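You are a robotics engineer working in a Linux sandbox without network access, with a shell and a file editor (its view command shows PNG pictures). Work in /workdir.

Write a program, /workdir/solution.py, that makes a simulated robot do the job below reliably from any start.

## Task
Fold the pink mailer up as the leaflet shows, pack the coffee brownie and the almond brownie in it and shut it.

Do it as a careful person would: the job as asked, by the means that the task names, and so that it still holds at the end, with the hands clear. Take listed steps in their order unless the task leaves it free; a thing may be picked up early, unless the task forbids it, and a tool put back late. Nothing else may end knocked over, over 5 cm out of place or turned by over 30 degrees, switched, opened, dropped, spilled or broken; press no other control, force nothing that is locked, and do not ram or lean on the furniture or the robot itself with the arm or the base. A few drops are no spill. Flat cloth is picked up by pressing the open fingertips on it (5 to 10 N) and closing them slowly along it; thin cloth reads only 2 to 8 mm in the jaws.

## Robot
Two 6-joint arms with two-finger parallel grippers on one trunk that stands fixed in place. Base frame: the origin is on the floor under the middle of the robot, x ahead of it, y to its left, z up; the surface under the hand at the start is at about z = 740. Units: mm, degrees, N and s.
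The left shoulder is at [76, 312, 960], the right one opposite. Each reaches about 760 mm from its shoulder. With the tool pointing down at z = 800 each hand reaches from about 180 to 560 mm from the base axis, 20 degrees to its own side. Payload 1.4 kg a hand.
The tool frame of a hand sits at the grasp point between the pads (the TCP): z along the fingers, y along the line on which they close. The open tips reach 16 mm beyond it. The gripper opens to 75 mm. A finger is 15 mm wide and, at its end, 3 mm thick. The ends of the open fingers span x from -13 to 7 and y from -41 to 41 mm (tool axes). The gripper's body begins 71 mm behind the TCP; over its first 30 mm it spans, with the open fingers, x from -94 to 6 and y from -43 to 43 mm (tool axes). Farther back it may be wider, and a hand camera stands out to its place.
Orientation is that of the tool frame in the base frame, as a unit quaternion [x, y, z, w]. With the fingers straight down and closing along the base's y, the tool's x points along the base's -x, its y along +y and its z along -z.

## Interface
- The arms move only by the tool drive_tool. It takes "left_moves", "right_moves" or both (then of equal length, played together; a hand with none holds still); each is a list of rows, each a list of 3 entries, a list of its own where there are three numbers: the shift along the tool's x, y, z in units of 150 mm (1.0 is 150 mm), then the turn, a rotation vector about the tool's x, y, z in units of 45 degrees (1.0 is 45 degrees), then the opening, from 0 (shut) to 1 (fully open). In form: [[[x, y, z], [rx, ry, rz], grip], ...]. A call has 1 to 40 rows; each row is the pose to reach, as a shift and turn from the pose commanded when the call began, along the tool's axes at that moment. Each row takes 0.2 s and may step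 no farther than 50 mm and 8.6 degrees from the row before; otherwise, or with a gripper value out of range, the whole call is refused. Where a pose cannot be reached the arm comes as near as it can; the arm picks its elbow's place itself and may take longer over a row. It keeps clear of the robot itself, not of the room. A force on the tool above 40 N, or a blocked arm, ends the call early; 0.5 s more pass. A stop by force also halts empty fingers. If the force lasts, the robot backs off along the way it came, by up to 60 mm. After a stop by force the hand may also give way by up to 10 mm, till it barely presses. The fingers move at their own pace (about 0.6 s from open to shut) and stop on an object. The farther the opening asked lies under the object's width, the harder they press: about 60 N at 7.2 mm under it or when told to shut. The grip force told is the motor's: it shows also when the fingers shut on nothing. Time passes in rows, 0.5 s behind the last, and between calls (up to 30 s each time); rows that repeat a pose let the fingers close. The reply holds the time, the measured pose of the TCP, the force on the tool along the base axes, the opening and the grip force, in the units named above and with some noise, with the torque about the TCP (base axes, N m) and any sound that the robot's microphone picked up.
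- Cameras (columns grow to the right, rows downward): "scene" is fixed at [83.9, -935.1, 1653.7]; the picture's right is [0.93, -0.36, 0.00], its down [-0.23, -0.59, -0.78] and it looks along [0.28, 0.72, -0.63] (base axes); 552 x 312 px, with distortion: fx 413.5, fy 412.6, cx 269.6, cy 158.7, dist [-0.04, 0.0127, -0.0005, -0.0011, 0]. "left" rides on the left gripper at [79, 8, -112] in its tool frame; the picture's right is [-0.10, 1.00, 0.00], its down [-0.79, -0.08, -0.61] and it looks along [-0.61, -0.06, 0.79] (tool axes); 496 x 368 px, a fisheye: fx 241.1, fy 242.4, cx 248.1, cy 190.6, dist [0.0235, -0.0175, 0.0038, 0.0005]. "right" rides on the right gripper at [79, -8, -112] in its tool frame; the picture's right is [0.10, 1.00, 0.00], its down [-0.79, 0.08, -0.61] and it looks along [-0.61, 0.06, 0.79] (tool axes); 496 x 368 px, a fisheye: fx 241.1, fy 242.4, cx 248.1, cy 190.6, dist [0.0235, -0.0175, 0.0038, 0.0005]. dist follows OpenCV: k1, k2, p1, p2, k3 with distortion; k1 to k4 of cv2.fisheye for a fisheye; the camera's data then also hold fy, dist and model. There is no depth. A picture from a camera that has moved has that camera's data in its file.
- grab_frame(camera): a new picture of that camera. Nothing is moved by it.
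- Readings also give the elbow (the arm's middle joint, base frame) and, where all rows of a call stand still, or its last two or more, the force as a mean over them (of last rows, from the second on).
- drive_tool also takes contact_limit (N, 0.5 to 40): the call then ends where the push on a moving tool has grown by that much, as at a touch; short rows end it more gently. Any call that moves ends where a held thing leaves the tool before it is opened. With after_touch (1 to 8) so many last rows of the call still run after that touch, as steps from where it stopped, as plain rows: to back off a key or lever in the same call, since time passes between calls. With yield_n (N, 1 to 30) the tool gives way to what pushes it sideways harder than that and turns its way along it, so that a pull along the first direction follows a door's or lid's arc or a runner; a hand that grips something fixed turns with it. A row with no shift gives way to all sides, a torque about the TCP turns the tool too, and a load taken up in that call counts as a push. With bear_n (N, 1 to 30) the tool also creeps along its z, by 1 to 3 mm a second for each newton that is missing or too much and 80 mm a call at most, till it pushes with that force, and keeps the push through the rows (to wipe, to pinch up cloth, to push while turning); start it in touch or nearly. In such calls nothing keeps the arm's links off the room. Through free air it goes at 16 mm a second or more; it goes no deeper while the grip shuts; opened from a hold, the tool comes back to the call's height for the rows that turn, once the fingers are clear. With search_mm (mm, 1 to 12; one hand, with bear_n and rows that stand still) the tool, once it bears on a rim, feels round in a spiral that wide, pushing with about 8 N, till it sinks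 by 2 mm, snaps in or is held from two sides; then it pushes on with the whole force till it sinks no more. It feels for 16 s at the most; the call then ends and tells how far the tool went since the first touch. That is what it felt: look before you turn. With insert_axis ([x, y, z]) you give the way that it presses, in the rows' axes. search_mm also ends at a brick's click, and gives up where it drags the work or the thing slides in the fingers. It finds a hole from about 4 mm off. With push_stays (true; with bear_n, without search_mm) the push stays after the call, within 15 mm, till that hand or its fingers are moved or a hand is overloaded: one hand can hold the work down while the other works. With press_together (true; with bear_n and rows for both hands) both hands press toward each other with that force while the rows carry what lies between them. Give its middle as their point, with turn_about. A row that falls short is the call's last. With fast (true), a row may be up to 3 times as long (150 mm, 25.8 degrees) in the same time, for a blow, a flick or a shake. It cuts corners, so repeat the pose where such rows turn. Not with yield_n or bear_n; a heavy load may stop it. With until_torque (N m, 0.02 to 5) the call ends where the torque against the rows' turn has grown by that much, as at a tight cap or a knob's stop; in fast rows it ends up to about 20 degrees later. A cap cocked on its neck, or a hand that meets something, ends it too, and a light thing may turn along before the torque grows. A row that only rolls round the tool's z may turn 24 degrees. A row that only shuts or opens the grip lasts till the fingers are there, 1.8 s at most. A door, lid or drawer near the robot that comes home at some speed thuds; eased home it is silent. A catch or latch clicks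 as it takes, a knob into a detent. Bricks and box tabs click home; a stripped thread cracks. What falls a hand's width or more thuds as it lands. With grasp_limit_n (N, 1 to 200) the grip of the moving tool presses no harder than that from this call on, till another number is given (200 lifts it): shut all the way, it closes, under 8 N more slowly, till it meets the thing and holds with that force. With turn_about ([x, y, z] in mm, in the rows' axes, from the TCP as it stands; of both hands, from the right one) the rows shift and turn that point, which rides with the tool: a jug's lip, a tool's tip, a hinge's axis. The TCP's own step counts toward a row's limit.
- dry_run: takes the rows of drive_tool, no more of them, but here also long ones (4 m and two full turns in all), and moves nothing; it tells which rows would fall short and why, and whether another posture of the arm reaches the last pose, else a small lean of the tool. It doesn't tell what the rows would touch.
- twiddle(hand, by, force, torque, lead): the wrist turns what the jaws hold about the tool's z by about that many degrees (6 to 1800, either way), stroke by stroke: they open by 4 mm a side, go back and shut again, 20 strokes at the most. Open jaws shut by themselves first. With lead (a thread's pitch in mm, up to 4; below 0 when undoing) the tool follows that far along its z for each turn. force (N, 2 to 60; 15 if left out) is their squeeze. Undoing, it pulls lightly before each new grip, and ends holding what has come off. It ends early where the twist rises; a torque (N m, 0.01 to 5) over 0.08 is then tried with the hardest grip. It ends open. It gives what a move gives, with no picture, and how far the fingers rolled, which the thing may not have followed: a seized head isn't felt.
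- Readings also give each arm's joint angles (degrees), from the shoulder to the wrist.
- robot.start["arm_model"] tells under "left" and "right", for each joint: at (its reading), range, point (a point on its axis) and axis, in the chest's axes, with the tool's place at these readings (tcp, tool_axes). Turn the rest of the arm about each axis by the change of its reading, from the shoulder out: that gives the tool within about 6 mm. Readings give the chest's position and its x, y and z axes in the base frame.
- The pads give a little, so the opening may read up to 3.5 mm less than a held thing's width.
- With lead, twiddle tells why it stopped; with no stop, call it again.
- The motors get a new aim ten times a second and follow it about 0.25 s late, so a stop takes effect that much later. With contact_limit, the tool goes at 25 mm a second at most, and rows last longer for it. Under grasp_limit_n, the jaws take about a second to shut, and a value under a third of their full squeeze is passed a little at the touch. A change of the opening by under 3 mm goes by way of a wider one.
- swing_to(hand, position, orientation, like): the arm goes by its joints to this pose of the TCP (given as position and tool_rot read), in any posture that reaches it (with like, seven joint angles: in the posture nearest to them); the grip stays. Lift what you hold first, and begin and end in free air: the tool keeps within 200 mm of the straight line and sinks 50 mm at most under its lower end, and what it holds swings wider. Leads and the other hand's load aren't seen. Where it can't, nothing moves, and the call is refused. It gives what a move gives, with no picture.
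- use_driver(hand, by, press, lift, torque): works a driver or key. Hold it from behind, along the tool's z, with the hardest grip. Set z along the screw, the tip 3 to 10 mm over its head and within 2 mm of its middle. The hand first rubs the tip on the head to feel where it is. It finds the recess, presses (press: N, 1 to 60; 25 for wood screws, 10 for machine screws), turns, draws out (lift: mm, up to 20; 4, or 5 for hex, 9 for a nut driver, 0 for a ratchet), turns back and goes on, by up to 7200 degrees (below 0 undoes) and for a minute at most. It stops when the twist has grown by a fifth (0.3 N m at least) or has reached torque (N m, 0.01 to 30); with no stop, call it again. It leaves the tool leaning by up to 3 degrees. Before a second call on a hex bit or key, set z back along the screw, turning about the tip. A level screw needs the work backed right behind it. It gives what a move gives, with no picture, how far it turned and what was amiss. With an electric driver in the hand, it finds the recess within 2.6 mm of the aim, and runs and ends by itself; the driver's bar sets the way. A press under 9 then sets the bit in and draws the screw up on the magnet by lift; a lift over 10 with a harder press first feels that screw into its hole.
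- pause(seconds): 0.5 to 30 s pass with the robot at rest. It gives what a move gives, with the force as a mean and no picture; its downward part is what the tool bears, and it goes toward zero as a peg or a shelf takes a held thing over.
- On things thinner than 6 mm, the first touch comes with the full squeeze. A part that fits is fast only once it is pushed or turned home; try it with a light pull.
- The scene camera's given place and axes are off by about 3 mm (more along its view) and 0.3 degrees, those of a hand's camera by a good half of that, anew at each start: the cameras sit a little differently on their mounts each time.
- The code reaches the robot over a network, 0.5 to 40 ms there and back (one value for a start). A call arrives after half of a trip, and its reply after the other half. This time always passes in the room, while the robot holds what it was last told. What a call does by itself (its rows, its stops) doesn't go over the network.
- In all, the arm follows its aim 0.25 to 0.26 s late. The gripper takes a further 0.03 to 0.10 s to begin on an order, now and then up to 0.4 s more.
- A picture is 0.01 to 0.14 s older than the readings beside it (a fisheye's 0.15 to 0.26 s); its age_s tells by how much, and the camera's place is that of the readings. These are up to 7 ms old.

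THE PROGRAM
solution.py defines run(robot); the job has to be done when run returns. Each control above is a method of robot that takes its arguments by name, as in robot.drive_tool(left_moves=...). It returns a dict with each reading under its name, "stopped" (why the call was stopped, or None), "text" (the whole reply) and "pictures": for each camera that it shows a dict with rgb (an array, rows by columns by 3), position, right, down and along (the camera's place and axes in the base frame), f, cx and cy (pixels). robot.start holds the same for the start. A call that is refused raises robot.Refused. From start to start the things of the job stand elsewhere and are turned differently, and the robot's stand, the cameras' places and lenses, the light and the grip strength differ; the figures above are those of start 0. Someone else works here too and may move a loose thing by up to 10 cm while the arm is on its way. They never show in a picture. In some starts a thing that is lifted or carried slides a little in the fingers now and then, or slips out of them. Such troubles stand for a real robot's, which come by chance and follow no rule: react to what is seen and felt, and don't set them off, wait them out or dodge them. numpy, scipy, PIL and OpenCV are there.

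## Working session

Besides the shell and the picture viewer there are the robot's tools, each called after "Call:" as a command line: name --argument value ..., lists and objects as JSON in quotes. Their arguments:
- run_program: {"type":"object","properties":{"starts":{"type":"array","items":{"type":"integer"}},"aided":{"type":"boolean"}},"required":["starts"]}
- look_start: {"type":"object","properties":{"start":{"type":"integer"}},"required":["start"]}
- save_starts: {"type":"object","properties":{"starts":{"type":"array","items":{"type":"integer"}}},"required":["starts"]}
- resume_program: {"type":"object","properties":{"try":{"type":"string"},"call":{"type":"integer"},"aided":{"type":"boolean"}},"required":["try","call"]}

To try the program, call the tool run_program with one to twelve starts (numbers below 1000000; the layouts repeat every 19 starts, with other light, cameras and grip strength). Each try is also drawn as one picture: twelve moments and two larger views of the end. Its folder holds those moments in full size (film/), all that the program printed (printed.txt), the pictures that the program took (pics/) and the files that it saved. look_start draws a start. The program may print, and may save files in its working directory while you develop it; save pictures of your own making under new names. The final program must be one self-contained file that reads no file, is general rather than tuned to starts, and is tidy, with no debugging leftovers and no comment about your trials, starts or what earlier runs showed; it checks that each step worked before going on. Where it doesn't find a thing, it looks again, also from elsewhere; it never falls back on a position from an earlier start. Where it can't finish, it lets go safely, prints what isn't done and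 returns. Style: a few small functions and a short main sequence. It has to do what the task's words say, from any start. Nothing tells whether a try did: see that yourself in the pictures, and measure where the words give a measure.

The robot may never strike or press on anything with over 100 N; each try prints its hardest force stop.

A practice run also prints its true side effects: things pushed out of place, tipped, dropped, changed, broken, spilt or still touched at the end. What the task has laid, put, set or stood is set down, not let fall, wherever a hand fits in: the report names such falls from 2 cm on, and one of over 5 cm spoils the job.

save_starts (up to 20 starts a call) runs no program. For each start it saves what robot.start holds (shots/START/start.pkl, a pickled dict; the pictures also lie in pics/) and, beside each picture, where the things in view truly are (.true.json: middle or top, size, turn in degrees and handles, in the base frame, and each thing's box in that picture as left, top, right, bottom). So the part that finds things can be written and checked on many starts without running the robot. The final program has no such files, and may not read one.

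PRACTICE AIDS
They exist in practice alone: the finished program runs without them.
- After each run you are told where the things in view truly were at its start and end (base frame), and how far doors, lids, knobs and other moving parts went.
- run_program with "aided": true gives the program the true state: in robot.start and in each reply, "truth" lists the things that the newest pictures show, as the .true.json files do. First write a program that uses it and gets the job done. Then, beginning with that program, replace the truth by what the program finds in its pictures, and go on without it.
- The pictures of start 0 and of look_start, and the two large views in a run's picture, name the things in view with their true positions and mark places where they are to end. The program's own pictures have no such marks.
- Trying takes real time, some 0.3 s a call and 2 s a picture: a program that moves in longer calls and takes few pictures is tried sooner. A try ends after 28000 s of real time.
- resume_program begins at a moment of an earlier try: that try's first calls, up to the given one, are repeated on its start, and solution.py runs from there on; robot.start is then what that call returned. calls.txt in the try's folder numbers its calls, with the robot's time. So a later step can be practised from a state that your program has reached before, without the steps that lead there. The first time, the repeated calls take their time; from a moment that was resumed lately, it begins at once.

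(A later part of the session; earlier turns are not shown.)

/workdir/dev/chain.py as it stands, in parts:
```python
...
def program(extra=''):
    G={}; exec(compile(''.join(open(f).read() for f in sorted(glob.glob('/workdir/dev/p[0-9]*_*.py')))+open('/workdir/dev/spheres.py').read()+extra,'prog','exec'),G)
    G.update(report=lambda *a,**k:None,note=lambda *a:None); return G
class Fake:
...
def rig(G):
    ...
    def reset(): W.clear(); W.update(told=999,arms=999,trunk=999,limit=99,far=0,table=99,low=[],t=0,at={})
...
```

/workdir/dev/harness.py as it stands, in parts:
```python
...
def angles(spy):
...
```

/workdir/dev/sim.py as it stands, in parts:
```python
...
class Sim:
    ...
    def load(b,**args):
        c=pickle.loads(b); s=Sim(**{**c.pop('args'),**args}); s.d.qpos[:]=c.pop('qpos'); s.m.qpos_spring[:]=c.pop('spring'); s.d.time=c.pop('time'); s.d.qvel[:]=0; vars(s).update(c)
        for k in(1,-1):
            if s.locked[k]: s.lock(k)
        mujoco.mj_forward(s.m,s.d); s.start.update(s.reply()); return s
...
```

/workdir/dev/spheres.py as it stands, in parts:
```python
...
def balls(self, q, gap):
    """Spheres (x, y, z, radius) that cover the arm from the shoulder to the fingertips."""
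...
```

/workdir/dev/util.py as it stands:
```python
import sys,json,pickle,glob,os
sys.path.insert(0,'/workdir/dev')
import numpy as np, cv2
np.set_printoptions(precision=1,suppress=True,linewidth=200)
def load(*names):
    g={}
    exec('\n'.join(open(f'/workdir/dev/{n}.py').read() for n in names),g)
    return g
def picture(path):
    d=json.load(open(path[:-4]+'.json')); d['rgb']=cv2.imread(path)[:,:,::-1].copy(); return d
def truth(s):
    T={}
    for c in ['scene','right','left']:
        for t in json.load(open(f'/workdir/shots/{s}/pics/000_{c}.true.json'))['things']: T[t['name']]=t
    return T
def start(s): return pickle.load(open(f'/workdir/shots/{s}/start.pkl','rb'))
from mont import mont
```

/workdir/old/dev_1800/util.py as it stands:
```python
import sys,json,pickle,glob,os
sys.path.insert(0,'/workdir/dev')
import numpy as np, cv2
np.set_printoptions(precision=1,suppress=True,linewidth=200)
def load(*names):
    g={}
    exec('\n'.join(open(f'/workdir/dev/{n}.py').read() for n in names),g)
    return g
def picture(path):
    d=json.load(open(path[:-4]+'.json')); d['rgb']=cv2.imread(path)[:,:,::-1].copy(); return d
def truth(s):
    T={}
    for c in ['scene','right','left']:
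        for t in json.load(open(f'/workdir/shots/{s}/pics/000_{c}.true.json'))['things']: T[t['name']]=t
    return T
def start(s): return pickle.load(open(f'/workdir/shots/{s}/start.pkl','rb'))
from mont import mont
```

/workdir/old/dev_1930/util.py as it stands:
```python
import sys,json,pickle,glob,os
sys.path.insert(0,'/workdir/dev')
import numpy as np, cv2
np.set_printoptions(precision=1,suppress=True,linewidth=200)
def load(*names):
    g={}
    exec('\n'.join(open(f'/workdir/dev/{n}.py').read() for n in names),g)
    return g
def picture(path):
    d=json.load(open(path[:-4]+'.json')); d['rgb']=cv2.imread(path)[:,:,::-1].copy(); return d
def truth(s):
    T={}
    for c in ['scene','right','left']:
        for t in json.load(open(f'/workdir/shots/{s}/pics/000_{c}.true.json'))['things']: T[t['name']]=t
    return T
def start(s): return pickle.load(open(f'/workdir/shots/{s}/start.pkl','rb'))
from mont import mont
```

```bash
cd /workdir/dev; cat p8_pack.py p9_lid.py harness.py all.py spheres.py sec.sh
```

```text
# ---------------------------------------------------------------- the brownies

LEAN = 12


def viewing(arm, p):
    """A pose from which the hand's camera looks down on a point of the table."""
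    target = apply(inv(ROBOT), [p[0], p[1], TABLE]) * [arm.side, 1, 1]
    out = target - [300, 60, 0]
    eye = target + unit(out) * (np.clip(np.linalg.norm(out) - 110, 170, 320) - np.linalg.norm(out)) + Z * 340
    R = turn(np.cross(Z, unit(out)) * 13) @ facing(target - eye, -out)
    return pose(eye - R @ [80, 0, -134], R)


def find(hands, name):
    """Looks for a brownie where it was last seen, then all over the table."""
    last, side = hands.brownies[name], -1 if name == "almond" else 1
    places = [] if last is None else [last[:2, 3]]
    for place in places + [(x, y * side) for y in (350, 20, -350) for x in (480, 300, 620)]:
        arm = hands.nearest(place)
        if hands.other(arm).place[1, 3] * arm.side < 280:
            park(hands, hands.other(arm))
        hands.play(Path(arm).jaws(0).swing(viewing(arm, place)).wait(1))
        hands.brownies[name] = find_brownie(hands.look(arm), name, place, 260, hands.far)
        if hands.brownies[name] is not None:
            return hands.brownies[name]
    raise NotDone(f"the {name} brownie was not found")


def grasps(arm, brownie, leans):
    """The best way to take a brownie across its width with one of these leans: its frame and the lean. None if out of reach."""
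    def mark(frame, lean):
        path = Path(arm, frame, PAD)
        tools = [path.frame @ T @ path.tool for T in (leaning([0, 0, 9], lean), above(lean))]
        trunk = min(max(x - 210, z - 905) for T in tools for x, _, z in apply(T, [(80, 0, -118), (-80, 0, -85), (-44, 0, -170)]))
        return min(*map(arm.room, tools), trunk, 12) - abs(lean) / 8

    best = max(((brownie @ pose(R=turn(Z * flip)), lean) for flip in (0, 180) for lean in leans), key=lambda way: mark(*way))
    return best if mark(*best) > -abs(best[1]) / 8 else None


def above(lean):
    return leaning([0, 0, 34], lean) @ pose(-Z * 55)


def pick(hands, arm, name, leans):
    """Takes a brownie, after a last look from close above, and lifts it a little. Gives the hand's lean, or None."""
    for _ in range(3):
        brownie = hands.brownies[name]
        way = grasps(arm, brownie, leans)
        if way is None:
            return None
        hands.place(Path(arm, way[0], PAD).jaws(75).swing(above(way[1])).wait(1), within=3)
        found = find_brownie(hands.look(arm), name, brownie[:, 3], 130, hands.far)
        if found is None:
            return None
        hands.brownies[name] = found
        if np.linalg.norm(apart(brownie, found)[:2]) < 15 and abs(found[:, 0] @ brownie[:, 0]) > cos(12):
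            break
    else:
        return None
    frame, lean = found @ pose(R=turn(Z * 180 * (found[:, 0] @ way[0][:, 0] < 0))), way[1]
    hands.place(Path(arm, frame, PAD).to(leaning([0, 0, 30], lean), pace=15), within=2.5)
    hands.play(Path(arm, frame, PAD).to(leaning([0, 0, 9], lean), pace=5).wait(1).jaws(0, 9), grasp_limit_n=20)
    report(hands, 'gripped')
    hands.play(Path(arm, frame, PAD).by(Z * 16, pace=8, push=Z * 1.2).wait(1))
    report(hands, 'lifted', 'scene')
    if 34 < arm.gap < 46:
        return lean
    withdraw(hands)
    return None


def set_down(hands, arm, frame, down):
    hands.play(Path(arm, frame, PAD).to(down, push=-Z * 2, pace=4).wait(2))
    report(hands, 'down', 'scene')
    hands.play(Path(arm, frame, PAD).jaws(46, 4).to(push=[0, 0, 0]).to(down @ pose(-Z * 25), pace=8).to(down @ pose(-Z * 95), pace=18))


def rake(hands, arm, name):
    """Hooks a fingertip behind a brownie that is too far off to be taken, and draws it towards the shoulder."""
    brownie = hands.brownies[name]
    away = unit((brownie - arm.base)[:3, 3] * [1, 1, 0])
    behind = brownie[:3, 3] + away * (16 + 1 / (abs(away @ brownie[:3, :2]) / [52, 20]).max()) + Z * 7
    slide(hands, {arm: behind - np.arange(0, 140, 9)[:, None] * away}, 3)
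    hands.brownies[name] = pose(-away * 120) @ brownie


def clear_away(hands, name, leans=(0, 15, -15, 30, -30, 45)):
    """Sees to it that a brownie lies out of the way of the folding, and within easy reach."""
    for _ in range(6):
        brownie = find(hands, name)
        arm = hands.nearest(brownie[:, 3] - hands.box[:, 3])
        clear = max(400, 25 - (apply(hands.box, OUTLINE)[:, 1] * arm.side).min())
        if (apply(brownie, np.pad(WRAPPER, ((0, 0), (0, 1))))[:, 1] * -arm.side).min() > clear and grasps(arm, brownie, [LEAN]):
            return
        others = [T[:2, 3] for key, T in hands.brownies.items() if key != name and T is not None]
        goal = next(p for p in (np.array([x, -arm.side * (clear + 45)]) for x in (385, 520, 250)) if all(np.linalg.norm(p - q) > 120 for q in others))
        try:
            if grasps(arm, brownie, leans) is None:
                rake(hands, arm, name)
            elif (lean := pick(hands, arm, name, leans)) is not None:
                down = leaning([abs(goal[1]), goal[0], 8], lean, -90)
                hands.place(Path(arm, ROBOT, PAD).swing(pose(Z * 17) @ down), within=4)
                set_down(hands, arm, ROBOT, down)
                hands.brownies[name] = lying(*goal, 0)
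        except Bumped:
            withdraw(hands)
    raise NotDone(f"the {name} brownie could not be moved out of the way")


def is_packed(hands, brownie):
    return (abs(apply(inv(hands.box) @ brownie, np.pad(WRAPPER, ((0, 0), (0, 1))))[:, :2]) < [84, 60]).all()


def pack(hands, name, v, tilt):
    """Lays a brownie lengthwise in the box, so far behind its middle; the hand tilts away from the wall."""
    down = hinge([0, v, 14], X * -tilt) @ leaning([0, v, 14], LEAN)
    for _ in range(5):
        brownie = find(hands, name)
        if is_packed(hands, brownie):
            return
        arm = hands.nearest(brownie[:, 3] - hands.box[:, 3])
        try:
            if grasps(arm, brownie, [LEAN]) is None:
                clear_away(hands, name)
            elif pick(hands, arm, name, [LEAN]) is not None:
                hands.play(hands.path(arm, PAD).swing(pose([230, -20 - v, 14]) @ down).to(pose([175, -20 - v, 80]) @ down, pace=22))
                hands.place(hands.path(arm, PAD).to(pose([17, -9, 80]) @ down, pace=25), within=2.5)
                hands.play(hands.path(arm, PAD).to(pose([5, -8, 22]) @ down, pace=12).to(pose([2, -4, 8]) @ down, pace=5))
                set_down(hands, arm, hands.box, down)
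                hands.brownies[name] = hands.box @ pose(Y * v)
        except Bumped:
            withdraw(hands)
        locate(hands)
    raise NotDone(f"the {name} brownie is not in the box")


# ---------------------------------------------------------------- the lid

LOWERED, PROPPED = 130, 133


def on_lid(hands, panel, slant, bend=0):
    """The pose of a wing or the tuck when the lid stands at this slant."""
    back = np.interp(slant, (85, 120), (85, 90))
    return folded(panel, {"back": back, "lid": slant - back, panel: bend})


def at_wing(hands, bend, slant, out=0):
    """The pose of the jaws astride a wing, or so far drawn back from it."""
    along = [-cos(48), -sin(48), 0]
    return on_lid(hands, ("wing", 1), slant, bend) @ pose([WING + 22, 190, 0], facing(along, -Y)) @ pose(-Z * out)


def fold_wings(hands):
    """Each hand takes a wing and turns it in; together they lower the lid till the wings are between the walls."""
    first = hands.angles["back"] + hands.angles["lid"]
    hands.place(*[hands.path(arm, PAD).jaws(66).swing(at_wing(hands, 22, first + 4, 90)).to(at_wing(hands, 22, first + 2, 55), pace=15)
                  for arm in hands.both], within=2.5)
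    hands.play(*[hands.path(arm, PAD).to(at_wing(hands, 22, first), pace=10).jaws(6, 3).jaws(0, 3) for arm in hands.both], grasp_limit_n=25)
    report(hands, 'gripped', 'scene')
    paths = [hands.path(arm, PAD) for arm in hands.both]
    for bend, slant in ((40, 78), (60, 82), (78, 88), (88, 98), (93, 108), (94, 119), (93, LOWERED)):
        for path in paths:
            path.to(at_wing(hands, bend, slant), push=-Z * 0.7, pace=10)
    hands.play(*[path.wait(2) for path in paths])
    report(hands, 'lowered', 'scene')


def leave_wing(hands, arm):
    hands.play(hands.path(arm, PAD).jaws(30, 3).to(at_wing(hands, 88, LOWERED), push=[0, 0, 0]).to(at_wing(hands, 84, LOWERED - 4, 75), pace=14)
               .to(leaning([220, -75, 130], 50, -35)))
    report(hands, 'left the wing', 'scene')


def prop_lid(hands, arm):
    """Lays the closed fingers across the rim, where they stop the wing's edge and so the lid."""
    prop = leaning([86, -40, 62], 43, 0, 180)
    hands.place(hands.path(arm, TOE).jaws(0).swing(pose([70, -10, 30]) @ prop).to(pose([28, 0, 10]) @ prop, pace=14), within=2)
    hands.play(hands.path(arm, TOE).to(pose(Z * 6) @ prop, pace=6).to(prop, push=-Z * 8, pace=2).wait(1))
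    report(hands, 'propped', 'scene')


def pinch_tuck(hands, path, bend, slant, push):
    """Brings the near fingertip to the outside of the tuck and the far one, once it reaches, as far down the lid."""
    reach, tilt = table(bend, (0, 48, 14), (60, 45, 8), (90, 43, 3), (130, 40, 3))
    gap = min(75, 2 * reach * cos(bend / 2) + 3)
    near = apply(on_lid(hands, "tuck", slant, bend), [10, LID + reach, -2])
    return path.jaws(gap).to(jaws_at(near, max(tilt, slant + bend / 2 - 180)) @ pose(-Y * gap / 2), push=push, pace=7)


def jaws_at(p, tilt):
    """A pose with the jaws closing across the lid's front edge, tilted towards the robot."""
    return pose(p, turn(X * tilt) @ leaning(p, 12)[:3, :3])


def tuck_in(hands, arm):
    """The jaws squeeze the tuck against the propped lid, then steer it behind the front wall."""
    other = hands.other(arm)
    leave_wing(hands, arm)
    start = pinch_tuck(hands, hands.path(arm), -16, LOWERED - 2, None).T
    hands.place(hands.path(arm).jaws(75).swing(pose([130, -10, 10]) @ start).to(pose([40, 0, 15]) @ start).to(start, pace=12), within=2.5)
    hands.play(pinch_tuck(hands, hands.path(arm), 2, LOWERED, -Z * 0.4).wait(1))
    report(hands, 'on tuck', 'scene')
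    leave_wing(hands, other)
    prop_lid(hands, other)
    more = np.zeros(3)
    for bend in (10, 22, 36, 52, 68, 84, 100, 115, 130):
        axes = on_lid(hands, "tuck", PROPPED, bend)[:3, :3]
        force = np.array([0, 0.3 + bend / 110, min(3.9, 0.8 + bend / 7)]) + more
        path = pinch_tuck(hands, hands.path(arm), bend, PROPPED, axes @ force)
        hands.play(path.wait(1))
        more += 0.5 * (arm.felt() @ path.frame[:3, :3] @ axes - force) * [0, 1, 1]
    report(hands, f'tuck folded {more}', 'scene')
    hands.play(hands.path(arm).to(push=[0, 0.5, -1.5], rows=3))
    hands.play(hands.path(other, TOE).to(push=[0, 0, 0]).by([35, 0, 3], pace=9).by([50, 0, 30]))
    report(hands, 'unpropped', 'scene')
    path = hands.path(arm)
    for slant in (142, 150, 156, 161):
        pinch_tuck(hands, path, 130, slant, [0, -0.3, -1.8])
    for slant, gap, tilt in ((162, 40, 27), (164, 54, 8), (170, 70, 0), (177, 70, -6), (183, 70, -8)):
        far = apply(on_lid(hands, "tuck", slant), [10, LID - 40, -2])
        path.jaws(gap).to(jaws_at(far, tilt) @ pose(Y * gap / 2), push=-Z * 3.5, pace=7)
    hands.play(path.to(push=-Z * 7).wait(2))
    report(hands, 'pressed', 'scene')
    hands.play(lift_off(hands, arm, 60))
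    report(hands, 'lid free', 'scene')


# ---- development harness
import pickle, time, base64, sys, os, traceback
np.set_printoptions(precision=1, suppress=True, linewidth=200)
LOGF = None
PICS = False       # report() takes a scene picture
SUPERVISE = True   # a wrong measure is replaced by the truth
def log(*a):
    global LOGF
    if LOGF is None: LOGF = open('log.txt', 'w')
    print(*a, file=LOGF, flush=True)
NOTES = []
def note(*a): NOTES.append(' '.join(map(str, a)))
def notes(): s = '; '.join(NOTES); NOTES.clear(); return s
class Spy:
    def __init__(s, robot, n=0):
        s.robot, s.start, s.Refused, s.n, s.truth, s.shots, s.hands, s.t, s.fits, s.when = robot, robot.start, robot.Refused, n, {}, [], None, 0, [], {}
        s.note(robot.start)
    def note(s, r, picture=True):
        if picture:
            s.fresh = {t['name'].replace('pink mailer ', ''): t for t in r.get('truth') or []}
            s.truth.update(s.fresh); s.when.update(dict.fromkeys(s.fresh, s.n))
        s.t = r.get('t', s.t)
    def __getattr__(s, name):
        def call(**k):
            r = getattr(s.robot, name)(**k); s.n += 1; s.note(r, name == 'grab_frame')
            if r.get('stopped'): log(f'  #{s.n} STOPPED', r['stopped'][:110], '@', where())
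            extra = [l for l in r['text'].split('\n') if l and not l.startswith(('left_', 'right_', 'chest', 't:', 'left joints', 'right joints', 'taken', 'stops so far', 'stopped in'))]
            if extra and name != 'dry_run': log(f'  #{s.n} t={s.t}', extra, '@', where())
            if name == 'grab_frame':
                p = r['pictures'][k['camera']]; arm = getattr(s.hands, k['camera'], None)
                s.shots.append(dict(n=s.n, cam=k['camera'], pic=p, truth=dict(s.fresh), tools={a.name: (a.place, a.gap) for a in s.hands.both}, box=s.hands.box, at=where()))
            return r
        return call
    def dump(s): pickle.dump(s.shots, open('shots.pkl', 'wb')); pickle.dump(s.fits, open('fits.pkl', 'wb'))
def where():
    f, out = sys._getframe(2), []
    while f and f.f_code.co_name not in ('experiment', 'run'):
        if f.f_code.co_name not in ('send', 'play', 'place', 'look', '<lambda>', 'report', 'call', 'spied'): out.append(f'{f.f_code.co_name}:{f.f_lineno - f.f_code.co_firstlineno}')
        f = f.f_back
    return '<'.join(out[:3])
plain_look = Hands.look
def spied_look(self, arm=None):
    camera = plain_look(self, arm); self.robot.shots[-1]['pose'] = camera.pose; camera.n = self.robot.n
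    return camera
spied_look.__code__ = spied_look.__code__.replace(co_name='look')
Hands.look = spied_look
LONG = {'front': 'front wall', 'back': 'back wall', 'lid': 'lid', 'tuck': 'tuck flap', **{(k, s): w + ' ' + n for s, w in ((1, 'right'), (-1, 'left')) for k, n in {'front ear': 'front ear', 'back ear': 'back ear', 'wing': 'lid wing', 'outer': 'outer wall', 'rim': 'wall top', 'inner': 'inner wall'}.items()}}
SHORT = {n: {'front': 'F', 'back': 'B', 'lid': 'Lid', 'tuck': 'Tk'}.get(n) or 'LR'[n[1] > 0] + {'front ear': 'fe', 'back ear': 'be', 'wing': 'w', 'outer': 'o', 'rim': 'r', 'inner': 'i'}[n[0]] for n in LONG}
def angles(spy):
    m = spy.fresh.get('pink mailer')
    now = {SHORT[n]: round(spy.fresh[l]['now']) for n, l in LONG.items() if 'now' in spy.fresh.get(l, {})}
    if m: now['box'] = '%d,%d,%d,%d' % (*m['centre'][:2], m['yaw'], m['tilt'])
    for b in ('almond', 'coffee'):
        t = spy.fresh.get(b + ' brownie')
        if t: now[b[:3]] = '%d,%d,%d,%d' % (*np.round(np.array(t['centre']) / 2) * 2, t['yaw'])
    old = vars(spy).setdefault('told', {}); new = {k: v for k, v in now.items() if (v != old.get(k) if isinstance(v, str) else abs(v - old.get(k, 0)) > 1)}; old.update(new)
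    return ' '.join(f'{k}={v}' for k, v in new.items())
def report(hands, tag, cam=None):
    spy = hands.robot
    if cam and PICS: hands.look()
    B = inv(hands.box)
    log(f'#{spy.n} {tag}:', angles(spy) if cam else '', *[f'| {a.name[0]} tip{ints(apply(B @ a.place, a.point))} off{ints(B[:3, :3] @ (apply(a.place, a.point) - apply(a.aim, a.point)))} F{ints(B[:3, :3] @ a.felt())} g{a.gap:.0f}' for a in hands.both if a.place[2, 3] < 930 and moved(a)])
def moved(a):
    old = getattr(a, 'reported', None); now = np.r_[a.place[:3, 3], a.gap, a.push]
    if old is None or abs(now - old).max() > 1.5: a.reported = now; return True
def ints(v): return '(' + ','.join(str(int(round(x))) for x in v) + ')'
def true_state(spy, since):
    T = {k: v for k, v in spy.truth.items() if spy.when[k] >= since}; Q, A = [], []
    for n, p, a in [('front wall', -1j * END, -1), ('back wall', 1j * END, 1), ('right outer wall', SIDE, -1j), ('left outer wall', -SIDE, 1j)]:
        if n in T: Q.append((complex(*T[n]['pivot'][:2]), p)); A.append(complex(*T[n]['axis'][:2]) / a)
    if 'pink mailer' in T: Q.append((complex(*T['pink mailer']['centre'][:2]), 0)); A.append(np.exp(1j * np.radians(T['pink mailer']['yaw'])))
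    if not Q: return None, {}
    r = np.mean(A); r /= abs(r); c = np.mean([q - r * p for q, p in Q])
    return lying(c.real, c.imag, np.degrees(np.angle(r))), {n: T[l]['now'] for n, l in LONG.items() if l in T}
plain_fit = fit_mailer
def fit_mailer(cameras, box, angles_, unsure=(), locked=()):
    t0 = time.process_time(); out = plain_fit(cameras, box, angles_, unsure, locked); spy = SPY; t0 = time.process_time() - t0
    B, A = true_state(spy, cameras[0].n)
    if B is not None and not cameras[0].fisheye: spy.hands.seen_off = out[0] @ inv(B)
    off = getattr(spy.hands, 'off', np.eye(4))
    spy.fits.append(dict(ns=[c.n for c in cameras], box=box, angles=dict(angles_), unsure=list(unsure), locked=set(locked), out=out, true=(B, A), off=off))
    if B is not None and cameras[0].fisheye: B = off @ B
    if NOTES: log('   .', notes())
    if B is None:
        log(f'#{spy.n} fit {out[2]:.2f} at {ints([*out[0][:2, 3], heading(out[0][:, 0])])}', ' '.join(f'{SHORT[n]}={a:.0f}' for n, a in out[1].items() if n in SHORT and a)); return out
    d = apart(np.eye(4), inv(B) @ out[0])
    log(f'#{spy.n} fit {out[2]:.2f} {t0:.1f}s true{ints([*B[:2, 3], heading(B[:, 0])])} err({d[0]:.1f},{d[1]:.1f},{d[5]:.1f})', ' '.join(f'{SHORT[n]}={a:.0f}' + (f'[{out[1][n]:.0f}]' if abs(out[1][n] - a) > 3 else '') for n, a in A.items() if abs(a) > 3 or abs(out[1][n]) > 3))
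    if SUPERVISE and cameras[0].fisheye and (np.hypot(*d[:2]) > 5 or abs(d[5]) > 2.5 or out[2] < 0.7 or any(abs(out[1][n] - A[n]) > 12 for n in A if n in unsure)):
        log('   SUPERVISED'); return B, {**out[1], **{n: a for n, a in A.items() if abs(a) > 3}}, 1
    return out
plain_blank = fit_blank
def fit_blank(*a):
    SPY.hands.off = getattr(SPY.hands, 'seen_off', np.eye(4)); return plain_blank(*a)
plain_brownie = find_brownie
def find_brownie(camera, name, *a, **k):
    out = plain_brownie(camera, name, *a, **k); t = SPY.fresh.get(name + ' brownie')
    if t or out is not None:
        true = t and np.r_[apply(getattr(SPY.hands, 'off', np.eye(4)), t['centre'])[:2], t['yaw']]; got = None if out is None else np.r_[out[:2, 3], heading(out[:, 0])]
        log(f'#{SPY.n} {name} true {ints([*t["centre"], t["yaw"], t["tilt"]]) if t else None}', 'not found' if out is None else f'err {np.r_[(got - true)[:2], (got[2] - true[2] + 90) % 180 - 90]}' if t else f'got {got}', notes())
    return out
def checkpoint(hands, tag):
    spy = hands.robot
    state = {k: v for k, v in vars(hands).items() if k not in ('robot', 'left', 'right', 'both', 'reply', 'play', 'give_up')}
    pickle.dump(dict(n=spy.n, t=spy.t, tag=tag, state=state, arms=[vars(a) for a in hands.both]), open(f'ck_{tag}.pkl', 'wb')); log(f'== checkpoint {tag} call {spy.n} t={spy.t}')
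RESUME = []
def begin(robot):
    global SPY
    cks = [pickle.loads(base64.b64decode(r)) for r in RESUME]
    ck = min(cks, key=lambda c: abs(c['t'] - robot.start['t']) / 20 + sum(np.linalg.norm(a['reading'][:3, 3] - robot.start[a['name'] + '_position']) for a in c['arms'])) if cks and robot.start['t'] > 1 else None
    SPY = spy = Spy(robot, ck['n'] if ck else 0)
    if not ck:
        hands = Hands(spy)
    else:
        hands = Hands.__new__(Hands); hands.robot = spy; vars(hands).update(ck['state'])
        hands.both = hands.left, hands.right = Arm.__new__(Arm), Arm.__new__(Arm)
        for a, v in zip(hands.both, ck['arms']): vars(a).update(v)
    spy.hands = hands; spy.tag = ck and ck['tag']
    return hands
def steps(hands, last=None):
    names = [s.__name__ for s in STEPS]
    for step in STEPS[names.index(hands.robot.tag) if hands.robot.tag else 0:]:
        checkpoint(hands, step.__name__); step(hands)
        if step.__name__ == last: break
    checkpoint(hands, 'end')
def run(robot):
    t0 = time.time(); hands = begin(robot)
    try: experiment(hands)
    except Exception as e:
        log('FAILED', repr(e), '@', '<'.join(f'{f.name}:{f.lineno}' for f in traceback.extract_tb(e.__traceback__)[:1:-1])); print(repr(e)[:200])
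    hands.robot.dump(); log('wall', round(time.time() - t0), 'sim', hands.robot.t)
def traced(hands, n, cam='scene', least=12):
    """long paths are played n rows at a time, with a report after each part"""
    def play(*paths, **o):
        count = max(len(p.rows) for p in paths)
        if count < least or not any(r[2].any() and r[2][2] > -12 for p in paths for r in p.rows): return Hands.play(hands, *paths, **o)
        rows = [p.wait(count - len(p.rows)).rows for p in paths]
        for i in range(0, count, n):
            for p, r in zip(paths, rows): p.rows = r[i:i + n]
            Hands.play(hands, *paths, **o); report(hands, f'row {i + n}', cam)
    if n: hands.play = play
    else: vars(hands).pop('play', None)
def experiment(hands):
    steps(hands)
HAND = np.array([(-44, 0, -135, 32), (-44, 0, -108, 32), (80, 0, -118, 19), (45, 0, -121, 9), (15, 0, -121, 9)]
                + [(x, y, -83, 17) for x in (-84, -60, -36, -10) for y in (-36, -12, 12, 36)], float)
FINGER = np.array([(1.5, 1, 14.5, 1.8), (-6, 1, 14.5, 1.8), (1, 2, 4, 2.5), (-15, 2, 4, 2.5), (0, 3.5, -9, 4), (-13, 3.5, -9, 4),
                   (-26, 3.5, -9, 4), (-3, 6.5, -24, 7), (-20, 6.5, -24, 7), (-36, 6.5, -24, 7), (-6, 11, -42, 11),
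                   (-27, 11, -42, 11), (-48, 11, -42, 11), (-8, 17, -60, 13), (-34, 17, -60, 13), (-60, 15, -58, 13), (-86, 12, -62, 12)])
def balls(self, q, gap):
    """Spheres (x, y, z, radius) that cover the arm from the shoulder to the fingertips."""
    T = self.truly(q)
    shift = T @ inv(self.forward(q))
    pitch, fore = q[1] + q[2] + q[3], q[1] + q[2] - CRANK
    shoulder = np.array([SHOULDER, 0, 0])
    elbow = shoulder + UPPER * np.array([sin(q[1]), 0, cos(q[1])])
    knuckle = elbow + FORE * np.array([sin(fore), 0, cos(fore)])
    wrist = knuckle + WRIST * np.array([sin(pitch), 0, cos(pitch)])
    crook = elbow + 60 * np.array([-cos(q[1] + q[2]), 0, sin(q[1] + q[2])])
    links = np.vstack([np.linspace(shoulder, elbow, 7), np.linspace(crook, knuckle, 8),
                       wrist + np.outer([0, 45, 75], [-cos(pitch), 0, sin(pitch)])])
    links = apply(shift @ self.base @ self.mirror @ pose(R=turn(Z * q[0])), links)
    fingers = [FINGER[:, :3] * [1, s, 1] + [0, s * gap / 2, 0] for s in (1, -1)]
    return np.c_[np.vstack([links, apply(T, np.vstack([HAND[:, :3], *fingers]))]),
                 np.r_[[38] * 6, 48, 46, [32] * 6, 42, 36, 36, 34, HAND[:, 3], FINGER[:, 3], FINGER[:, 3]]]

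Arm.balls = balls
def clearance(a, b):
    """The least distance between two sets of spheres."""
    return (np.linalg.norm(a[:, None, :3] - b[None, :, :3], axis=2) - a[:, None, 3] - b[None, :, 3]).min()


#!/bin/bash
# sec.sh run_start tag [width] [lines]: one section of a log
awk -v t="$2" '/^== checkpoint/{on=($3==t)} on' /workdir/runs/$1/log.txt | sed 's/; the commanded pose is now the measured one//; s/the held thing left the tool/unheld/' | cut -c1-${3:-200} | head -${4:-60}
```

```bash
cd /workdir/dev; for s in 16 18 ; do echo "=== $s"; ./sec.sh 049_start$s raise_sides 260 24; done; echo; echo === 12;  ./sec.sh 049_start12 raise_sides 260 22
```

```text
=== 16
== checkpoint raise_sides call 312 t=649.5
#317 landed: Rfe=91 Rbe=80 | l tip(-98,78,64) off(0,2,-2) F(-1,-1,-5) g62 | r tip(95,-54,70) off(-2,4,2) F(1,-1,-6) g0
#318 squared:  | l tip(-101,25,57) off(-3,-2,1) F(2,0,-13) g62 | r tip(96,-26,61) off(1,3,4) F(-2,2,-13) g0
#320 pressed:  | l tip(-101,-10,55) off(-3,-5,0) F(2,2,-22) g48 | r tip(167,-24,108) off(1,6,2) F(0,-1,0) g0
#322 back ear top:  | r tip(58,52,49) off(-1,8,7) F(0,1,0) g0
#323 back ear free:  | r tip(178,32,73) off(0,2,2) F(0,0,0) g0
  #330 t=701.1 ['the left forearm leant on something, up to 9 N'] @ roll_side:9<raise_side:9<raise_sides:1
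#330 rolled:  | l tip(-119,-10,55) off(-21,-6,-1) F(11,4,-27) g48 | r tip(114,26,19) off(25,2,-5) F(-6,0,-4) g17
  #331 t=702.9 ['the left forearm leant on something, up to 9 N'] @ lock_side:2<raise_side:10<raise_sides:1
  #332 t=705.0 ['the left forearm leant on something, up to 8 N'] @ press_rim:3<lock_side:3<raise_side:10
#332 rim 7 14 0:  | r tip(115,-46,58) off(19,-4,-8) F(-5,0,-14) g8
  #333 t=707.6 ['the left forearm leant on something, up to 7 N'] @ press_rim:3<lock_side:6<raise_side:10
#333 rim 10.2 25 -2:  | r tip(115,-48,55) off(20,-6,-11) F(-5,-1,-23) g10
  #334 t=711.7 ['the left forearm leant on something, up to 7 N'] @ lock_side:7<raise_side:10<raise_sides:1
#335 rim 7 14 -3:  | l tip(-149,-3,119) off(-2,3,0) F(0,-1,0) g48 | r tip(111,-46,57) off(15,-4,-9) F(-3,-1,-12) g6
#336 rim 10.2 27 -3:  | r tip(113,-48,54) off(17,-6,-12) F(-4,-1,-24) g10
#337 rim 7 14 -6:  | r tip(110,-46,57) off(15,-3,-8) F(-3,-1,-12) g6
#338 rim 10.2 28 -6:  | r tip(112,-49,54) off(16,-7,-12) F(-3,-1,-24) g10
#339 rim 7 14 -3:  | r tip(112,-47,58) off(18,-3,-7) F(-5,0,-14) g7
#340 rim 10.2 29.5 -3:  | l tip(-149,-2,120) off(-2,4,1) F(1,-1,0) g48 | r tip(117,-51,53) off(21,-9,-12) F(-5,1,-29) g10
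#341 rim 7 14 -6:  | r tip(111,-46,58) off(14,-5,-9) F(-3,-1,-12) g6
#342 rim 10.2 30 -6:  | r tip(113,-51,52) off(17,-9,-13) F(-3,-1,-26) g10
#343 rim 7 14 0:  | r tip(114,-47,58) off(20,-4,-7) F(-6,1,-16) g7
#344 rim 10.2 28 0:  | r tip(118,-51,54) off(23,-9,-12) F(-6,2,-30) g10
=== 18
== checkpoint raise_sides call 381 t=731.4
#385 landed: Rfe=91 Rbe=80 | l tip(-99,77,63) off(-2,2,-2) F(0,-1,-5) g62 | r tip(96,-56,68) off(-1,4,0) F(1,-1,-5) g0
#386 squared:  | l tip(-102,29,60) off(-5,2,3) F(3,-1,-14) g62 | r tip(98,-28,60) off(2,0,2) F(-2,2,-13) g0
#388 pressed:  | l tip(-101,-4,59) off(-5,-1,2) F(3,1,-22) g49 | r tip(167,-28,106) off(1,0,0) F(-1,0,0) g0
#391 back ear top:  | r tip(60,50,51) off(0,5,7) F(-3,4,-3) g0
#392 back ear free:  | r tip(180,30,70) off(3,0,-1) F(-1,0,0) g0
  #399 t=783.8 ['the left forearm leant on something, up to 10 N'] @ roll_side:9<raise_side:9<raise_sides:1
#399 rolled:  | l tip(-117,-3,57) off(-21,0,0) F(10,2,-25) g48 | r tip(119,17,10) off(30,-7,-15) F(-6,0,-1) g17
  #400 t=785.6 ['the right forearm leant on something, up to 9 N'] @ lock_side:2<raise_side:10<raise_sides:1
  #401 t=787.9 ['the left forearm leant on something, up to 8 N'] @ press_rim:3<lock_side:3<raise_side:10
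#401 rim 7 14 0:  | r tip(116,-51,58) off(21,-9,-8) F(-6,3,-17) g8
  #402 t=790.5 ['the left forearm leant on something, up to 10 N'] @ press_rim:3<lock_side:6<raise_side:10
#402 rim 10.2 25 -2:  | l tip(-120,-3,57) off(-23,1,0) F(10,2,-25) g48 | r tip(118,-54,53) off(22,-12,-13) F(-5,2,-25) g10
  #403 t=794.6 ['the left forearm leant on something, up to 8 N'] @ lock_side:7<raise_side:10<raise_sides:1
#404 rim 7 14 -3:  | l tip(-146,-5,123) off(-1,-1,2) F(1,1,-1) g48 | r tip(111,-52,57) off(16,-10,-10) F(-4,2,-14) g7
#405 rim 10.2 27 -3:  | r tip(114,-55,52) off(19,-13,-14) F(-4,1,-25) g10
#406 rim 7 14 -6:  | r tip(109,-52,56) off(13,-10,-10) F(-3,1,-13) g6
#407 rim 10.2 28 -6:  | r tip(113,-55,51) off(17,-13,-15) F(-3,1,-25) g10
#408 rim 7 14 -3:  | l tip(-146,-4,125) off(-2,0,4) F(1,1,-2) g48 | r tip(112,-51,57) off(17,-8,-8) F(-4,2,-15) g7
#409 rim 10.2 29.5 -3:  | r tip(116,-55,54) off(20,-13,-12) F(-5,3,-30) g10
#410 rim 7 14 -6:  | r tip(109,-51,57) off(13,-10,-10) F(-3,2,-13) g6
#411 rim 10.2 30 -6:  | r tip(114,-57,49) off(18,-15,-17) F(-3,1,-27) g10
#412 rim 7 14 0:  | r tip(113,-51,57) off(19,-8,-7) F(-5,3,-16) g6
#413 rim 10.2 28 0:  | l tip(-146,-3,126) off(-2,1,5) F(2,1,-2) g48 | r tip(117,-54,55) off(22,-12,-11) F(-6,3,-30) g10

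=== 12
== checkpoint raise_sides call 370 t=722.0
#374 landed: Rfe=90 Rbe=79 | l tip(-99,84,60) off(-3,2,-6) F(-1,-2,-4) g62 | r tip(97,-54,68) off(0,6,1) F(1,-2,-5) g0
#375 squared:  | l tip(-105,36,62) off(-10,10,4) F(4,-2,-14) g61 | r tip(96,-26,59) off(0,3,2) F(-1,1,-12) g0
#377 pressed:  | l tip(-106,-1,57) off(-9,4,1) F(5,0,-23) g47 | r tip(165,-26,106) off(0,3,0) F(0,-1,0) g0
#380 back ear top:  | r tip(58,53,52) off(-3,8,9) F(-1,2,-1) g0
#381 back ear free:  | r tip(178,35,72) off(1,5,1) F(0,-1,0) g0
  #387 STOPPED stopped in row 31 (right hand): unheld @ roll_side:9<raise_side:9<raise_sides:1
#388 rolled:  | l tip(-105,-2,57) off(-8,2,1) F(4,1,-23) g47 | r tip(84,36,40) off(-5,12,15) F(-3,2,-7) g16
  #389 STOPPED stopped in row 3 (right hand): unheld @ lock_side:2<raise_side:10<raise_sides:1
  #390 STOPPED stopped in row 5 (right hand): unheld @ lock_side:2<raise_side:10<raise_sides:1
#392 rim 7 14 0:  | r tip(93,-39,71) off(-3,3,5) F(0,1,-16) g8
#393 rim 10.2 25 -2:  | r tip(94,-43,66) off(-1,-1,0) F(0,0,-25) g10
#395 rim 7 14 -3:  | l tip(-147,-8,118) off(0,-2,-1) F(0,0,0) g47 | r tip(91,-39,70) off(-5,3,4) F(1,0,-15) g9
#396 rim 10.2 27 -3:  | r tip(93,-43,62) off(-2,-1,-4) F(2,-2,-23) g10
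  #397 t=797.3 ['heard: click, click'] @ press_rim:3<lock_side:10<raise_side:10
#397 rim 7 14 -6:  | r tip(89,-38,68) off(-6,4,3) F(2,-1,-13) g10
#398 free:  | r tip(94,-60,159) off(-1,2,4) F(0,1,-2) g34
#404 fit 0.98 0.4s true(431,-9,-88) err(-0.8,-0.1,0.4) Lid=-0[-4] Rfe=90 Rbe=90 Ro=90 Rr=79[90] Ri=100[90] Lfe=89[86] Lbe=75[85] Li=16
#407 rim 8 13 0: Rbe=90 Ro=90 Rr=79 Ri=100 Lbe=75 box=424,-20,-88,0 | r tip(95,-38,69) off(-1,4,3) F(0,0,-14) g10
#412 back ear top:  | l tip(-55,54,54) off(5,8,10) F(-1,1,1) g1
#413 back ear free:  | l tip(-180,33,70) off(-2,3,-1) F(0,-1,0) g1
  #418 STOPPED stopped in row 31 (left hand): unheld @ roll_side:9<raise_side:9<raise_sides:2
```

```bash
cd /workdir/dev; cat chain.py | head -120; ls ../runs/049_start16; head -5 ../runs/049_start16/calls.txt
```

```text
"""kinematic dry run: trunk, limit, arm-arm clearance, leaflet need, the low zone, and hand-panel nearness"""
import sys,glob; sys.path.insert(0,'/workdir/dev')
from util import *
def program(extra=''):
    G={}; exec(compile(''.join(open(f).read() for f in sorted(glob.glob('/workdir/dev/p[0-9]*_*.py')))+open('/workdir/dev/spheres.py').read()+extra,'prog','exec'),G)
    G.update(report=lambda *a,**k:None,note=lambda *a:None); return G
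class Fake:
    start=start(17)
def rig(G):
    H=G['Hands']; W={}
    def reset(): W.clear(); W.update(told=999,arms=999,trunk=999,limit=99,far=0,table=99,low=[],t=0,at={})
    def play(self,*paths,**o):
        n=max(len(p.rows) for p in paths)
        for p in paths: p.wait(n-len(p.rows))
        f=sys._getframe(1)
        while f.f_code.co_name in('place','play','<lambda>'): f=f.f_back
        for i in range(n):
            for p in paths:
                a=p.arm; a.told=a.inverse(a.row(*p.rows[i])); a.angles=a.q; a.gap=a.grip*75 if a.grip or o.get('grasp_limit_n')!=20 and a.gap!=40 else 40; a.reading=a.forward(a.q)
            lim=min(min((p.arm.q-G['LOW']).min(),(G['HIGH']-p.arm.q).min(),p.arm.q[2]-21) for p in paths); v=dict(limit=lim)
            if i%2==0 or i==n-1:
                B=[a.balls(a.q,a.grip*75) for a in self.both]; A=np.vstack([b[7:] for b in B])
                v.update(told=G['clearance'](*[a.balls(getattr(a,'told',a.q),a.grip*75) for a in self.both]),arms=G['clearance'](*B),
                   trunk=(np.linalg.norm(np.maximum(0,abs(A[:,:3]-[10,0,820])-[150,445,35]),axis=1)-A[:,3]).min(),table=(A[:,2]-A[:,3]-740)[A[:,3]>3].min())
                W['far']=max(W['far'],(A[:,0]+A[:,3]/.875-(A[:,2]-740)*.554)[abs(A[:,1])-A[:,3]<300].max(initial=0)); W['low'].append(A[A[:,2]-A[:,3]<772])
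            for k in v:
                if v[k]<W[k]: W[k]=v[k]; W['at'][k]=f'{f.f_code.co_name}:{f.f_lineno-f.f_code.co_firstlineno}.{i}/{n}'
        W['t']+=n*.2+.5; self.heard='click'
    H.play=play; H.place=lambda self,*p,**k: play(self,*p); G['Arm'].felt=lambda a:a.push; H.look=lambda *a: None
    def fresh(x,y,yaw,angles,st=None):
        if st: Fake.start=st
        h=H(Fake); h.box=G['pose']([x,y,741.5],G['turn'](G['Z']*yaw)); h.angles={n:angles.get(n,angles.get(n[0],0)) for n in G['PANELS']}
        reset()
        if not st: h.play(*[G['Path'](a,G['over_mailer'](h)).jaws(0).swing(G['SURVEY']) for a in h.both]); reset()
        return h
    return fresh,W,reset
def line(W,far):
    return f"t{W['t']:.0f} "+(f"far+{W['far']-far:.0f} " if W['far']>far-5 else '')+' '.join(f"{k}={W[k]:.0f}@{W['at'][k]}" for k,l in dict(told=14,arms=10,trunk=28,limit=.01,table=2).items() if W[k]<l)
FOOT=[698,770,704,654,716,769,822,642,752,592,675,708,613,722,768,708,817,700,610]
def whole(s):
    G=program(); fresh,W,reset=rig(G); T=truth(s); m=T['pink mailer']; h=fresh(*m['centre'][:2],m['yaw'],{},start(s)); h.far=FOOT[s]
    h.brownies={n:G['lying'](*T[n+' brownie']['centre'][:2],T[n+' brownie']['yaw']) for n in('almond','coffee')}
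    G['see_table']=lambda h:G['stand_aside'](h,*h.both); G['fit_blank']=lambda *a:None; G['find_brownie']=lambda c,n,*a:h.brownies[n]
    G['fit_mailer']=lambda c,b,a,u=(),l=():(b,a,1)
    class C: pose=np.eye(4); card=np.zeros((9,9),np.float32); project=lambda p:p[:,:2]*0
    G['Hands'].look=lambda *a:C; out=[]
    def cal(h):
        G['stand_aside'](h,*h.both)
        for a in h.both:
            fr=G['over_mailer'](h,(340,-30-40*a.side),(400,30-40*a.side)); V=[v for v in G['VIEWS'] if G['Path'](a,fr).room(v)>2]; a.sights=[0]*9
            if len(V)<9: out.append(f'   views {a.name} {len(V)}')
            for v in V: h.place(G['Path'](a,fr).swing(v))
            h.play(G['Path'](a,fr).swing(G['SURVEY'])); G['stand_aside'](h,a)
    total=0
    for step in (cal,)+G['STEPS'][1:]:
        reset()
        try: step(h)
        except G['NotDone'] as e: out.append(f'   {step.__name__} NOTDONE {e}')
        l=line(W,h.far); total+=W['t']
        if len(l.split())>1: out.append(f'   {step.__name__} {l}')
    return f'{s} F{h.far} t{total:.0f}\n'+'\n'.join(out)
if __name__=='__main__':
    import multiprocessing as mp
    with mp.Pool(2) as p:
        for l in p.imap(whole,map(int,sys.argv[1:])): print(l)
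calls.txt
ck_begin_back.pkl
ck_calibrate.pkl
ck_clear_table.pkl
ck_raise_back.pkl
ck_raise_front.pkl
ck_raise_sides.pkl
ck_turn_ears.pkl
film
film.png
fits.pkl
log.txt
pics
printed.txt
shots.pkl
solution.py
1 0.8 s swing_to
2 1.6 s swing_to
3 5.7 s drive_tool
4 6.4 s drive_tool
5 6.4 s grab_frame
```

```bash
cd /workdir/dev; cat > t2.py <<'EOF'
from chain import *
import pickle
G=program(); fresh,W,reset=rig(G)
def from_ck(run,tag):
    ck=pickle.load(open(f'/workdir/runs/{run}/ck_{tag}.pkl','rb'))
    h=G['Hands'].__new__(G['Hands']); vars(h).update(ck['state']); A=G['Arm']
    h.both=h.left,h.right=A.__new__(A),A.__new__(A)
    for a,v in zip(h.both,ck['arms']): vars(a).update(v)
    reset(); return h
def pairs(h,n=3):
    a,b=[x.balls(x.q,x.grip*75) for x in h.both]
    D=np.linalg.norm(a[:,None,:3]-b[None,:,:3],axis=2)-a[:,None,3]-b[None,:,3]
    return [(int(i),int(j),round(D[i,j])) for i,j in zip(*np.unravel_index(np.argsort(D,axis=None)[:n],D.shape))]
if __name__=='__main__':
  for s in (0,2,6,7,8,9,12,13,16,18,5):
    h=from_ck(f'049_start{s}','raise_sides')
    G['square_walls'](h,h.right); h.angles.update(front=88,back=88); G['fold_ear'](h,h.right,'back'); G['roll_side'](h,h.right)
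    print(s,np.round([*h.box[:2,3],G['heading'](h.box[:,0])]),pairs(h),np.round(h.left.q),np.round(h.right.q))
EOF
python3 t2.py; grep -c leant ../runs/048*/log.txt ../runs/049*/log.txt | tr '\n' ' ' | sed 's/..\/runs\///g; s/\/log.txt//g'
```

```text
0 [430.   3. -89.] [(39, 38, 93), (41, 38, 96), (39, 52, 98)] [ 16.  41. 112.  13.  47. 114.] [ 33.  33. 129. -27. 109.  26.]
2 [435.   0. -90.] [(39, 38, 92), (41, 38, 96), (39, 52, 98)] [ 16.  42. 109.  14.  50. 109.] [ 33.  35. 124. -21. 110.  27.]
6 [436.  -1. -93.] [(39, 38, 93), (20, 17, 94), (41, 38, 96)] [ 18.  41. 109.  15.  50. 109.] [ 34.  32. 131. -24. 112.  33.]
7 [431.   0. -93.] [(39, 38, 93), (41, 38, 96), (20, 17, 97)] [ 16.  42. 108.  16.  48. 107.] [ 34.  33. 128. -23. 112.  30.]
8 [434.   4. -93.] [(39, 38, 92), (41, 38, 96), (20, 17, 96)] [ 19.  42. 109.  14.  52. 104.] [ 34.  33. 129. -24. 112.  30.]
9 [432.   1. -88.] [(39, 38, 93), (41, 38, 96), (20, 17, 98)] [ 15.  41. 110.  14.  48. 112.] [ 34.  32. 130. -29. 109.  29.]
12 [428.  -0. -88.] [(39, 38, 94), (41, 38, 98), (20, 17, 98)] [ 17.  38. 117.   7.  48. 115.] [ 32.  30. 134. -30. 105.  27.]
13 [430.  -0. -89.] [(39, 38, 92), (41, 38, 95), (20, 17, 97)] [ 14.  43. 107.  19.  47. 111.] [ 35.  30. 133. -33. 110.  29.]
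16 [434.   4. -92.] [(39, 38, 93), (20, 17, 95), (41, 38, 96)] [ 17.  40. 112.  11.  50. 112.] [ 35.  30. 133. -30. 111.  32.]
18 [435.   0. -90.] [(39, 38, 92), (41, 38, 95), (39, 52, 97)] [ 15.  44. 105.  20.  49. 115.] [ 32.  35. 125. -23. 108.  26.]
5 [438.   5. -93.] [(39, 38, 92), (20, 17, 94), (41, 38, 96)] [ 16.  46. 101.  23.  51. 107.] [ 38.  32. 129. -27. 118.  32.]
048_start0:2 048_start1:3 048_start12:0 048_start13:0 048_start14:3 048_start16:0 048_start2:0 048_start4:2 048_start6:0 048_start9:0 049_start0:0 049_start12:1 049_start13:0 049_start16:5 049_start18:7 049_start2:9 049_start3:0 049_start5:0 049_start6:1 049_start7:1 049_start8:1 049_start9:5 
```

```bash
cd /workdir/runs; for s in 2 9 8 6 7 12 16 18; do echo "== $s: $(ls 049_start$s/film | tr '\n' ' ')"; grep leant 049_start$s/log.txt | cut -c1-110; done; for s in 0 1 14 4; do grep leant 048_start$s/log.txt | cut -c1-120; done
```

```text
== 2: 00_0s.png 01_37s.png 02_78s.png 03_106s.png 04_148s.png 05_217s.png 06_300s.png 07_414s.png 08_586s.png 09_688s.png 10_806s.png 11_939s.png 
  #210 t=406.0 ['the left forearm leant on something, up to 4 N'] @ push_back:20<finish_back:1<bend:5
  #211 t=412.2 ['the left forearm leant on something, up to 15 N'] @ push_back:25<finish_back:1<bend:5
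  #212 t=414.3 ['the left forearm leant on something, up to 7 N'] @ push_back:26<finish_back:1<bend:5
  #360 t=743.6 ['the left forearm leant on something, up to 9 N'] @ roll_side:9<raise_side:9<raise_sides:1
  #361 t=745.4 ['the right forearm leant on something, up to 10 N'] @ lock_side:2<raise_side:10<raise_sides:1
  #362 t=747.7 ['the left forearm leant on something, up to 7 N'] @ press_rim:3<lock_side:3<raise_side:10
  #363 t=750.2 ['the left forearm leant on something, up to 6 N'] @ press_rim:3<lock_side:6<raise_side:10
  #364 t=754.4 ['the left forearm leant on something, up to 8 N'] @ lock_side:7<raise_side:10<raise_sides:1
  #433 t=932.8 ['the left forearm leant on something, up to 13 N'] @ withdraw:4<raise_side:13<raise_sides:1
== 9: 00_0s.png 01_35s.png 02_68s.png 03_120s.png 04_170s.png 05_242s.png 06_335s.png 07_468s.png 08_622s.png 09_778s.png 10_910s.png 11_1059s.png 
  #428 t=817.6 ['the left forearm leant on something, up to 12 N'] @ roll_side:9<raise_side:9<raise_sides:1
  #429 t=819.4 ['the left forearm leant on something, up to 10 N'] @ lock_side:2<raise_side:10<raise_sides:1
  #430 t=821.5 ['the left forearm leant on something, up to 12 N'] @ press_rim:3<lock_side:3<raise_side:10
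  #431 t=824.1 ['the left forearm leant on something, up to 9 N'] @ press_rim:3<lock_side:6<raise_side:10
  #432 t=828.2 ['the left forearm leant on something, up to 8 N'] @ lock_side:7<raise_side:10<raise_sides:1
== 8: 00_0s.png 01_37s.png 02_79s.png 03_117s.png 04_166s.png 05_238s.png 06_346s.png 07_477s.png 08_667s.png 09_786s.png 10_923s.png 11_1050s.png 
  #297 t=630.9 ['the left forearm leant on something, up to 10 N'] @ roll_side:9<raise_side:9<raise_sides:1
== 6: 00_0s.png 01_35s.png 02_79s.png 03_118s.png 04_168s.png 05_236s.png 06_302s.png 07_426s.png 08_594s.png 09_741s.png 10_873s.png 11_1007s.png 
  #365 t=740.6 ['the left forearm leant on something, up to 7 N'] @ roll_side:9<raise_side:9<raise_sides:1
== 7: 00_0s.png 01_35s.png 02_80s.png 03_124s.png 04_175s.png 05_253s.png 06_317s.png 07_437s.png 08_608s.png 09_761s.png 10_889s.png 11_1000s.png 
  #335 t=680.9 ['the left forearm leant on something, up to 5 N'] @ roll_side:9<raise_side:9<raise_sides:1
== 12: 00_0s.png 01_35s.png 02_79s.png 03_122s.png 04_176s.png 05_257s.png 06_398s.png 07_552s.png 08_727s.png 09_854s.png 10_998s.png 11_1134s.png 
  #255 t=469.1 ['the left forearm leant on something, up to 9 N'] @ push_back:25<finish_back:1<bend:5
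== 16: 00_0s.png 01_35s.png 02_80s.png 03_124s.png 04_178s.png 05_254s.png 06_320s.png 07_447s.png 08_616s.png 09_764s.png 10_893s.png 11_1032s.png 
  #330 t=701.1 ['the left forearm leant on something, up to 9 N'] @ roll_side:9<raise_side:9<raise_sides:1
  #331 t=702.9 ['the left forearm leant on something, up to 9 N'] @ lock_side:2<raise_side:10<raise_sides:1
  #332 t=705.0 ['the left forearm leant on something, up to 8 N'] @ press_rim:3<lock_side:3<raise_side:10
  #333 t=707.6 ['the left forearm leant on something, up to 7 N'] @ press_rim:3<lock_side:6<raise_side:10
  #334 t=711.7 ['the left forearm leant on something, up to 7 N'] @ lock_side:7<raise_side:10<raise_sides:1
== 18: 00_0s.png 01_33s.png 02_79s.png 03_116s.png 04_162s.png 05_233s.png 06_359s.png 07_501s.png 08_658s.png 09_776s.png 10_910s.png 11_1033s.png 
  #248 t=457.4 ['the left forearm leant on something, up to 12 N'] @ push_back:25<finish_back:1<bend:5
  #249 t=459.6 ['the left forearm leant on something, up to 8 N'] @ push_back:26<finish_back:1<bend:5
  #399 t=783.8 ['the left forearm leant on something, up to 10 N'] @ roll_side:9<raise_side:9<raise_sides:1
  #400 t=785.6 ['the right forearm leant on something, up to 9 N'] @ lock_side:2<raise_side:10<raise_sides:1
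  #401 t=787.9 ['the left forearm leant on something, up to 8 N'] @ press_rim:3<lock_side:3<raise_side:10
  #402 t=790.5 ['the left forearm leant on something, up to 10 N'] @ press_rim:3<lock_side:6<raise_side:10
  #403 t=794.6 ['the left forearm leant on something, up to 8 N'] @ lock_side:7<raise_side:10<raise_sides:1
  #249 t=480.4 ['the left forearm leant on something, up to 14 N'] @ push_back:25<finish_back:1<bend:5
  #250 t=482.8 ['the left forearm leant on something, up to 7 N'] @ push_back:26<finish_back:1<bend:5
  #463 t=929.7 ['the left forearm leant on something, up to 11 N'] @ pack:14<pack_both:2<steps:3
  #464 t=931.4 ['the left forearm leant on something, up to 15 N'] @ set_down:1<pack:15<pack_both:2
  #465 t=935.0 ['the left forearm leant on something, up to 14 N'] @ set_down:3<pack:15<pack_both:2
  #453 t=934.1 ['the left forearm leant on something, up to 12 N'] @ pack:14<pack_both:2<steps:3
  #454 t=935.8 ['the left forearm leant on something, up to 15 N'] @ set_down:1<pack:15<pack_both:2
  #455 t=936.6 ['the left forearm leant on something, up to 20 N'] @ set_down:3<pack:15<pack_both:2
  #446 t=930.2 ['the left forearm leant on something, up to 13 N'] @ pack:14<pack_both:2<steps:3
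  #447 t=932.5 ['the left forearm leant on something, up to 13 N'] @ set_down:1<pack:15<pack_both:2
```

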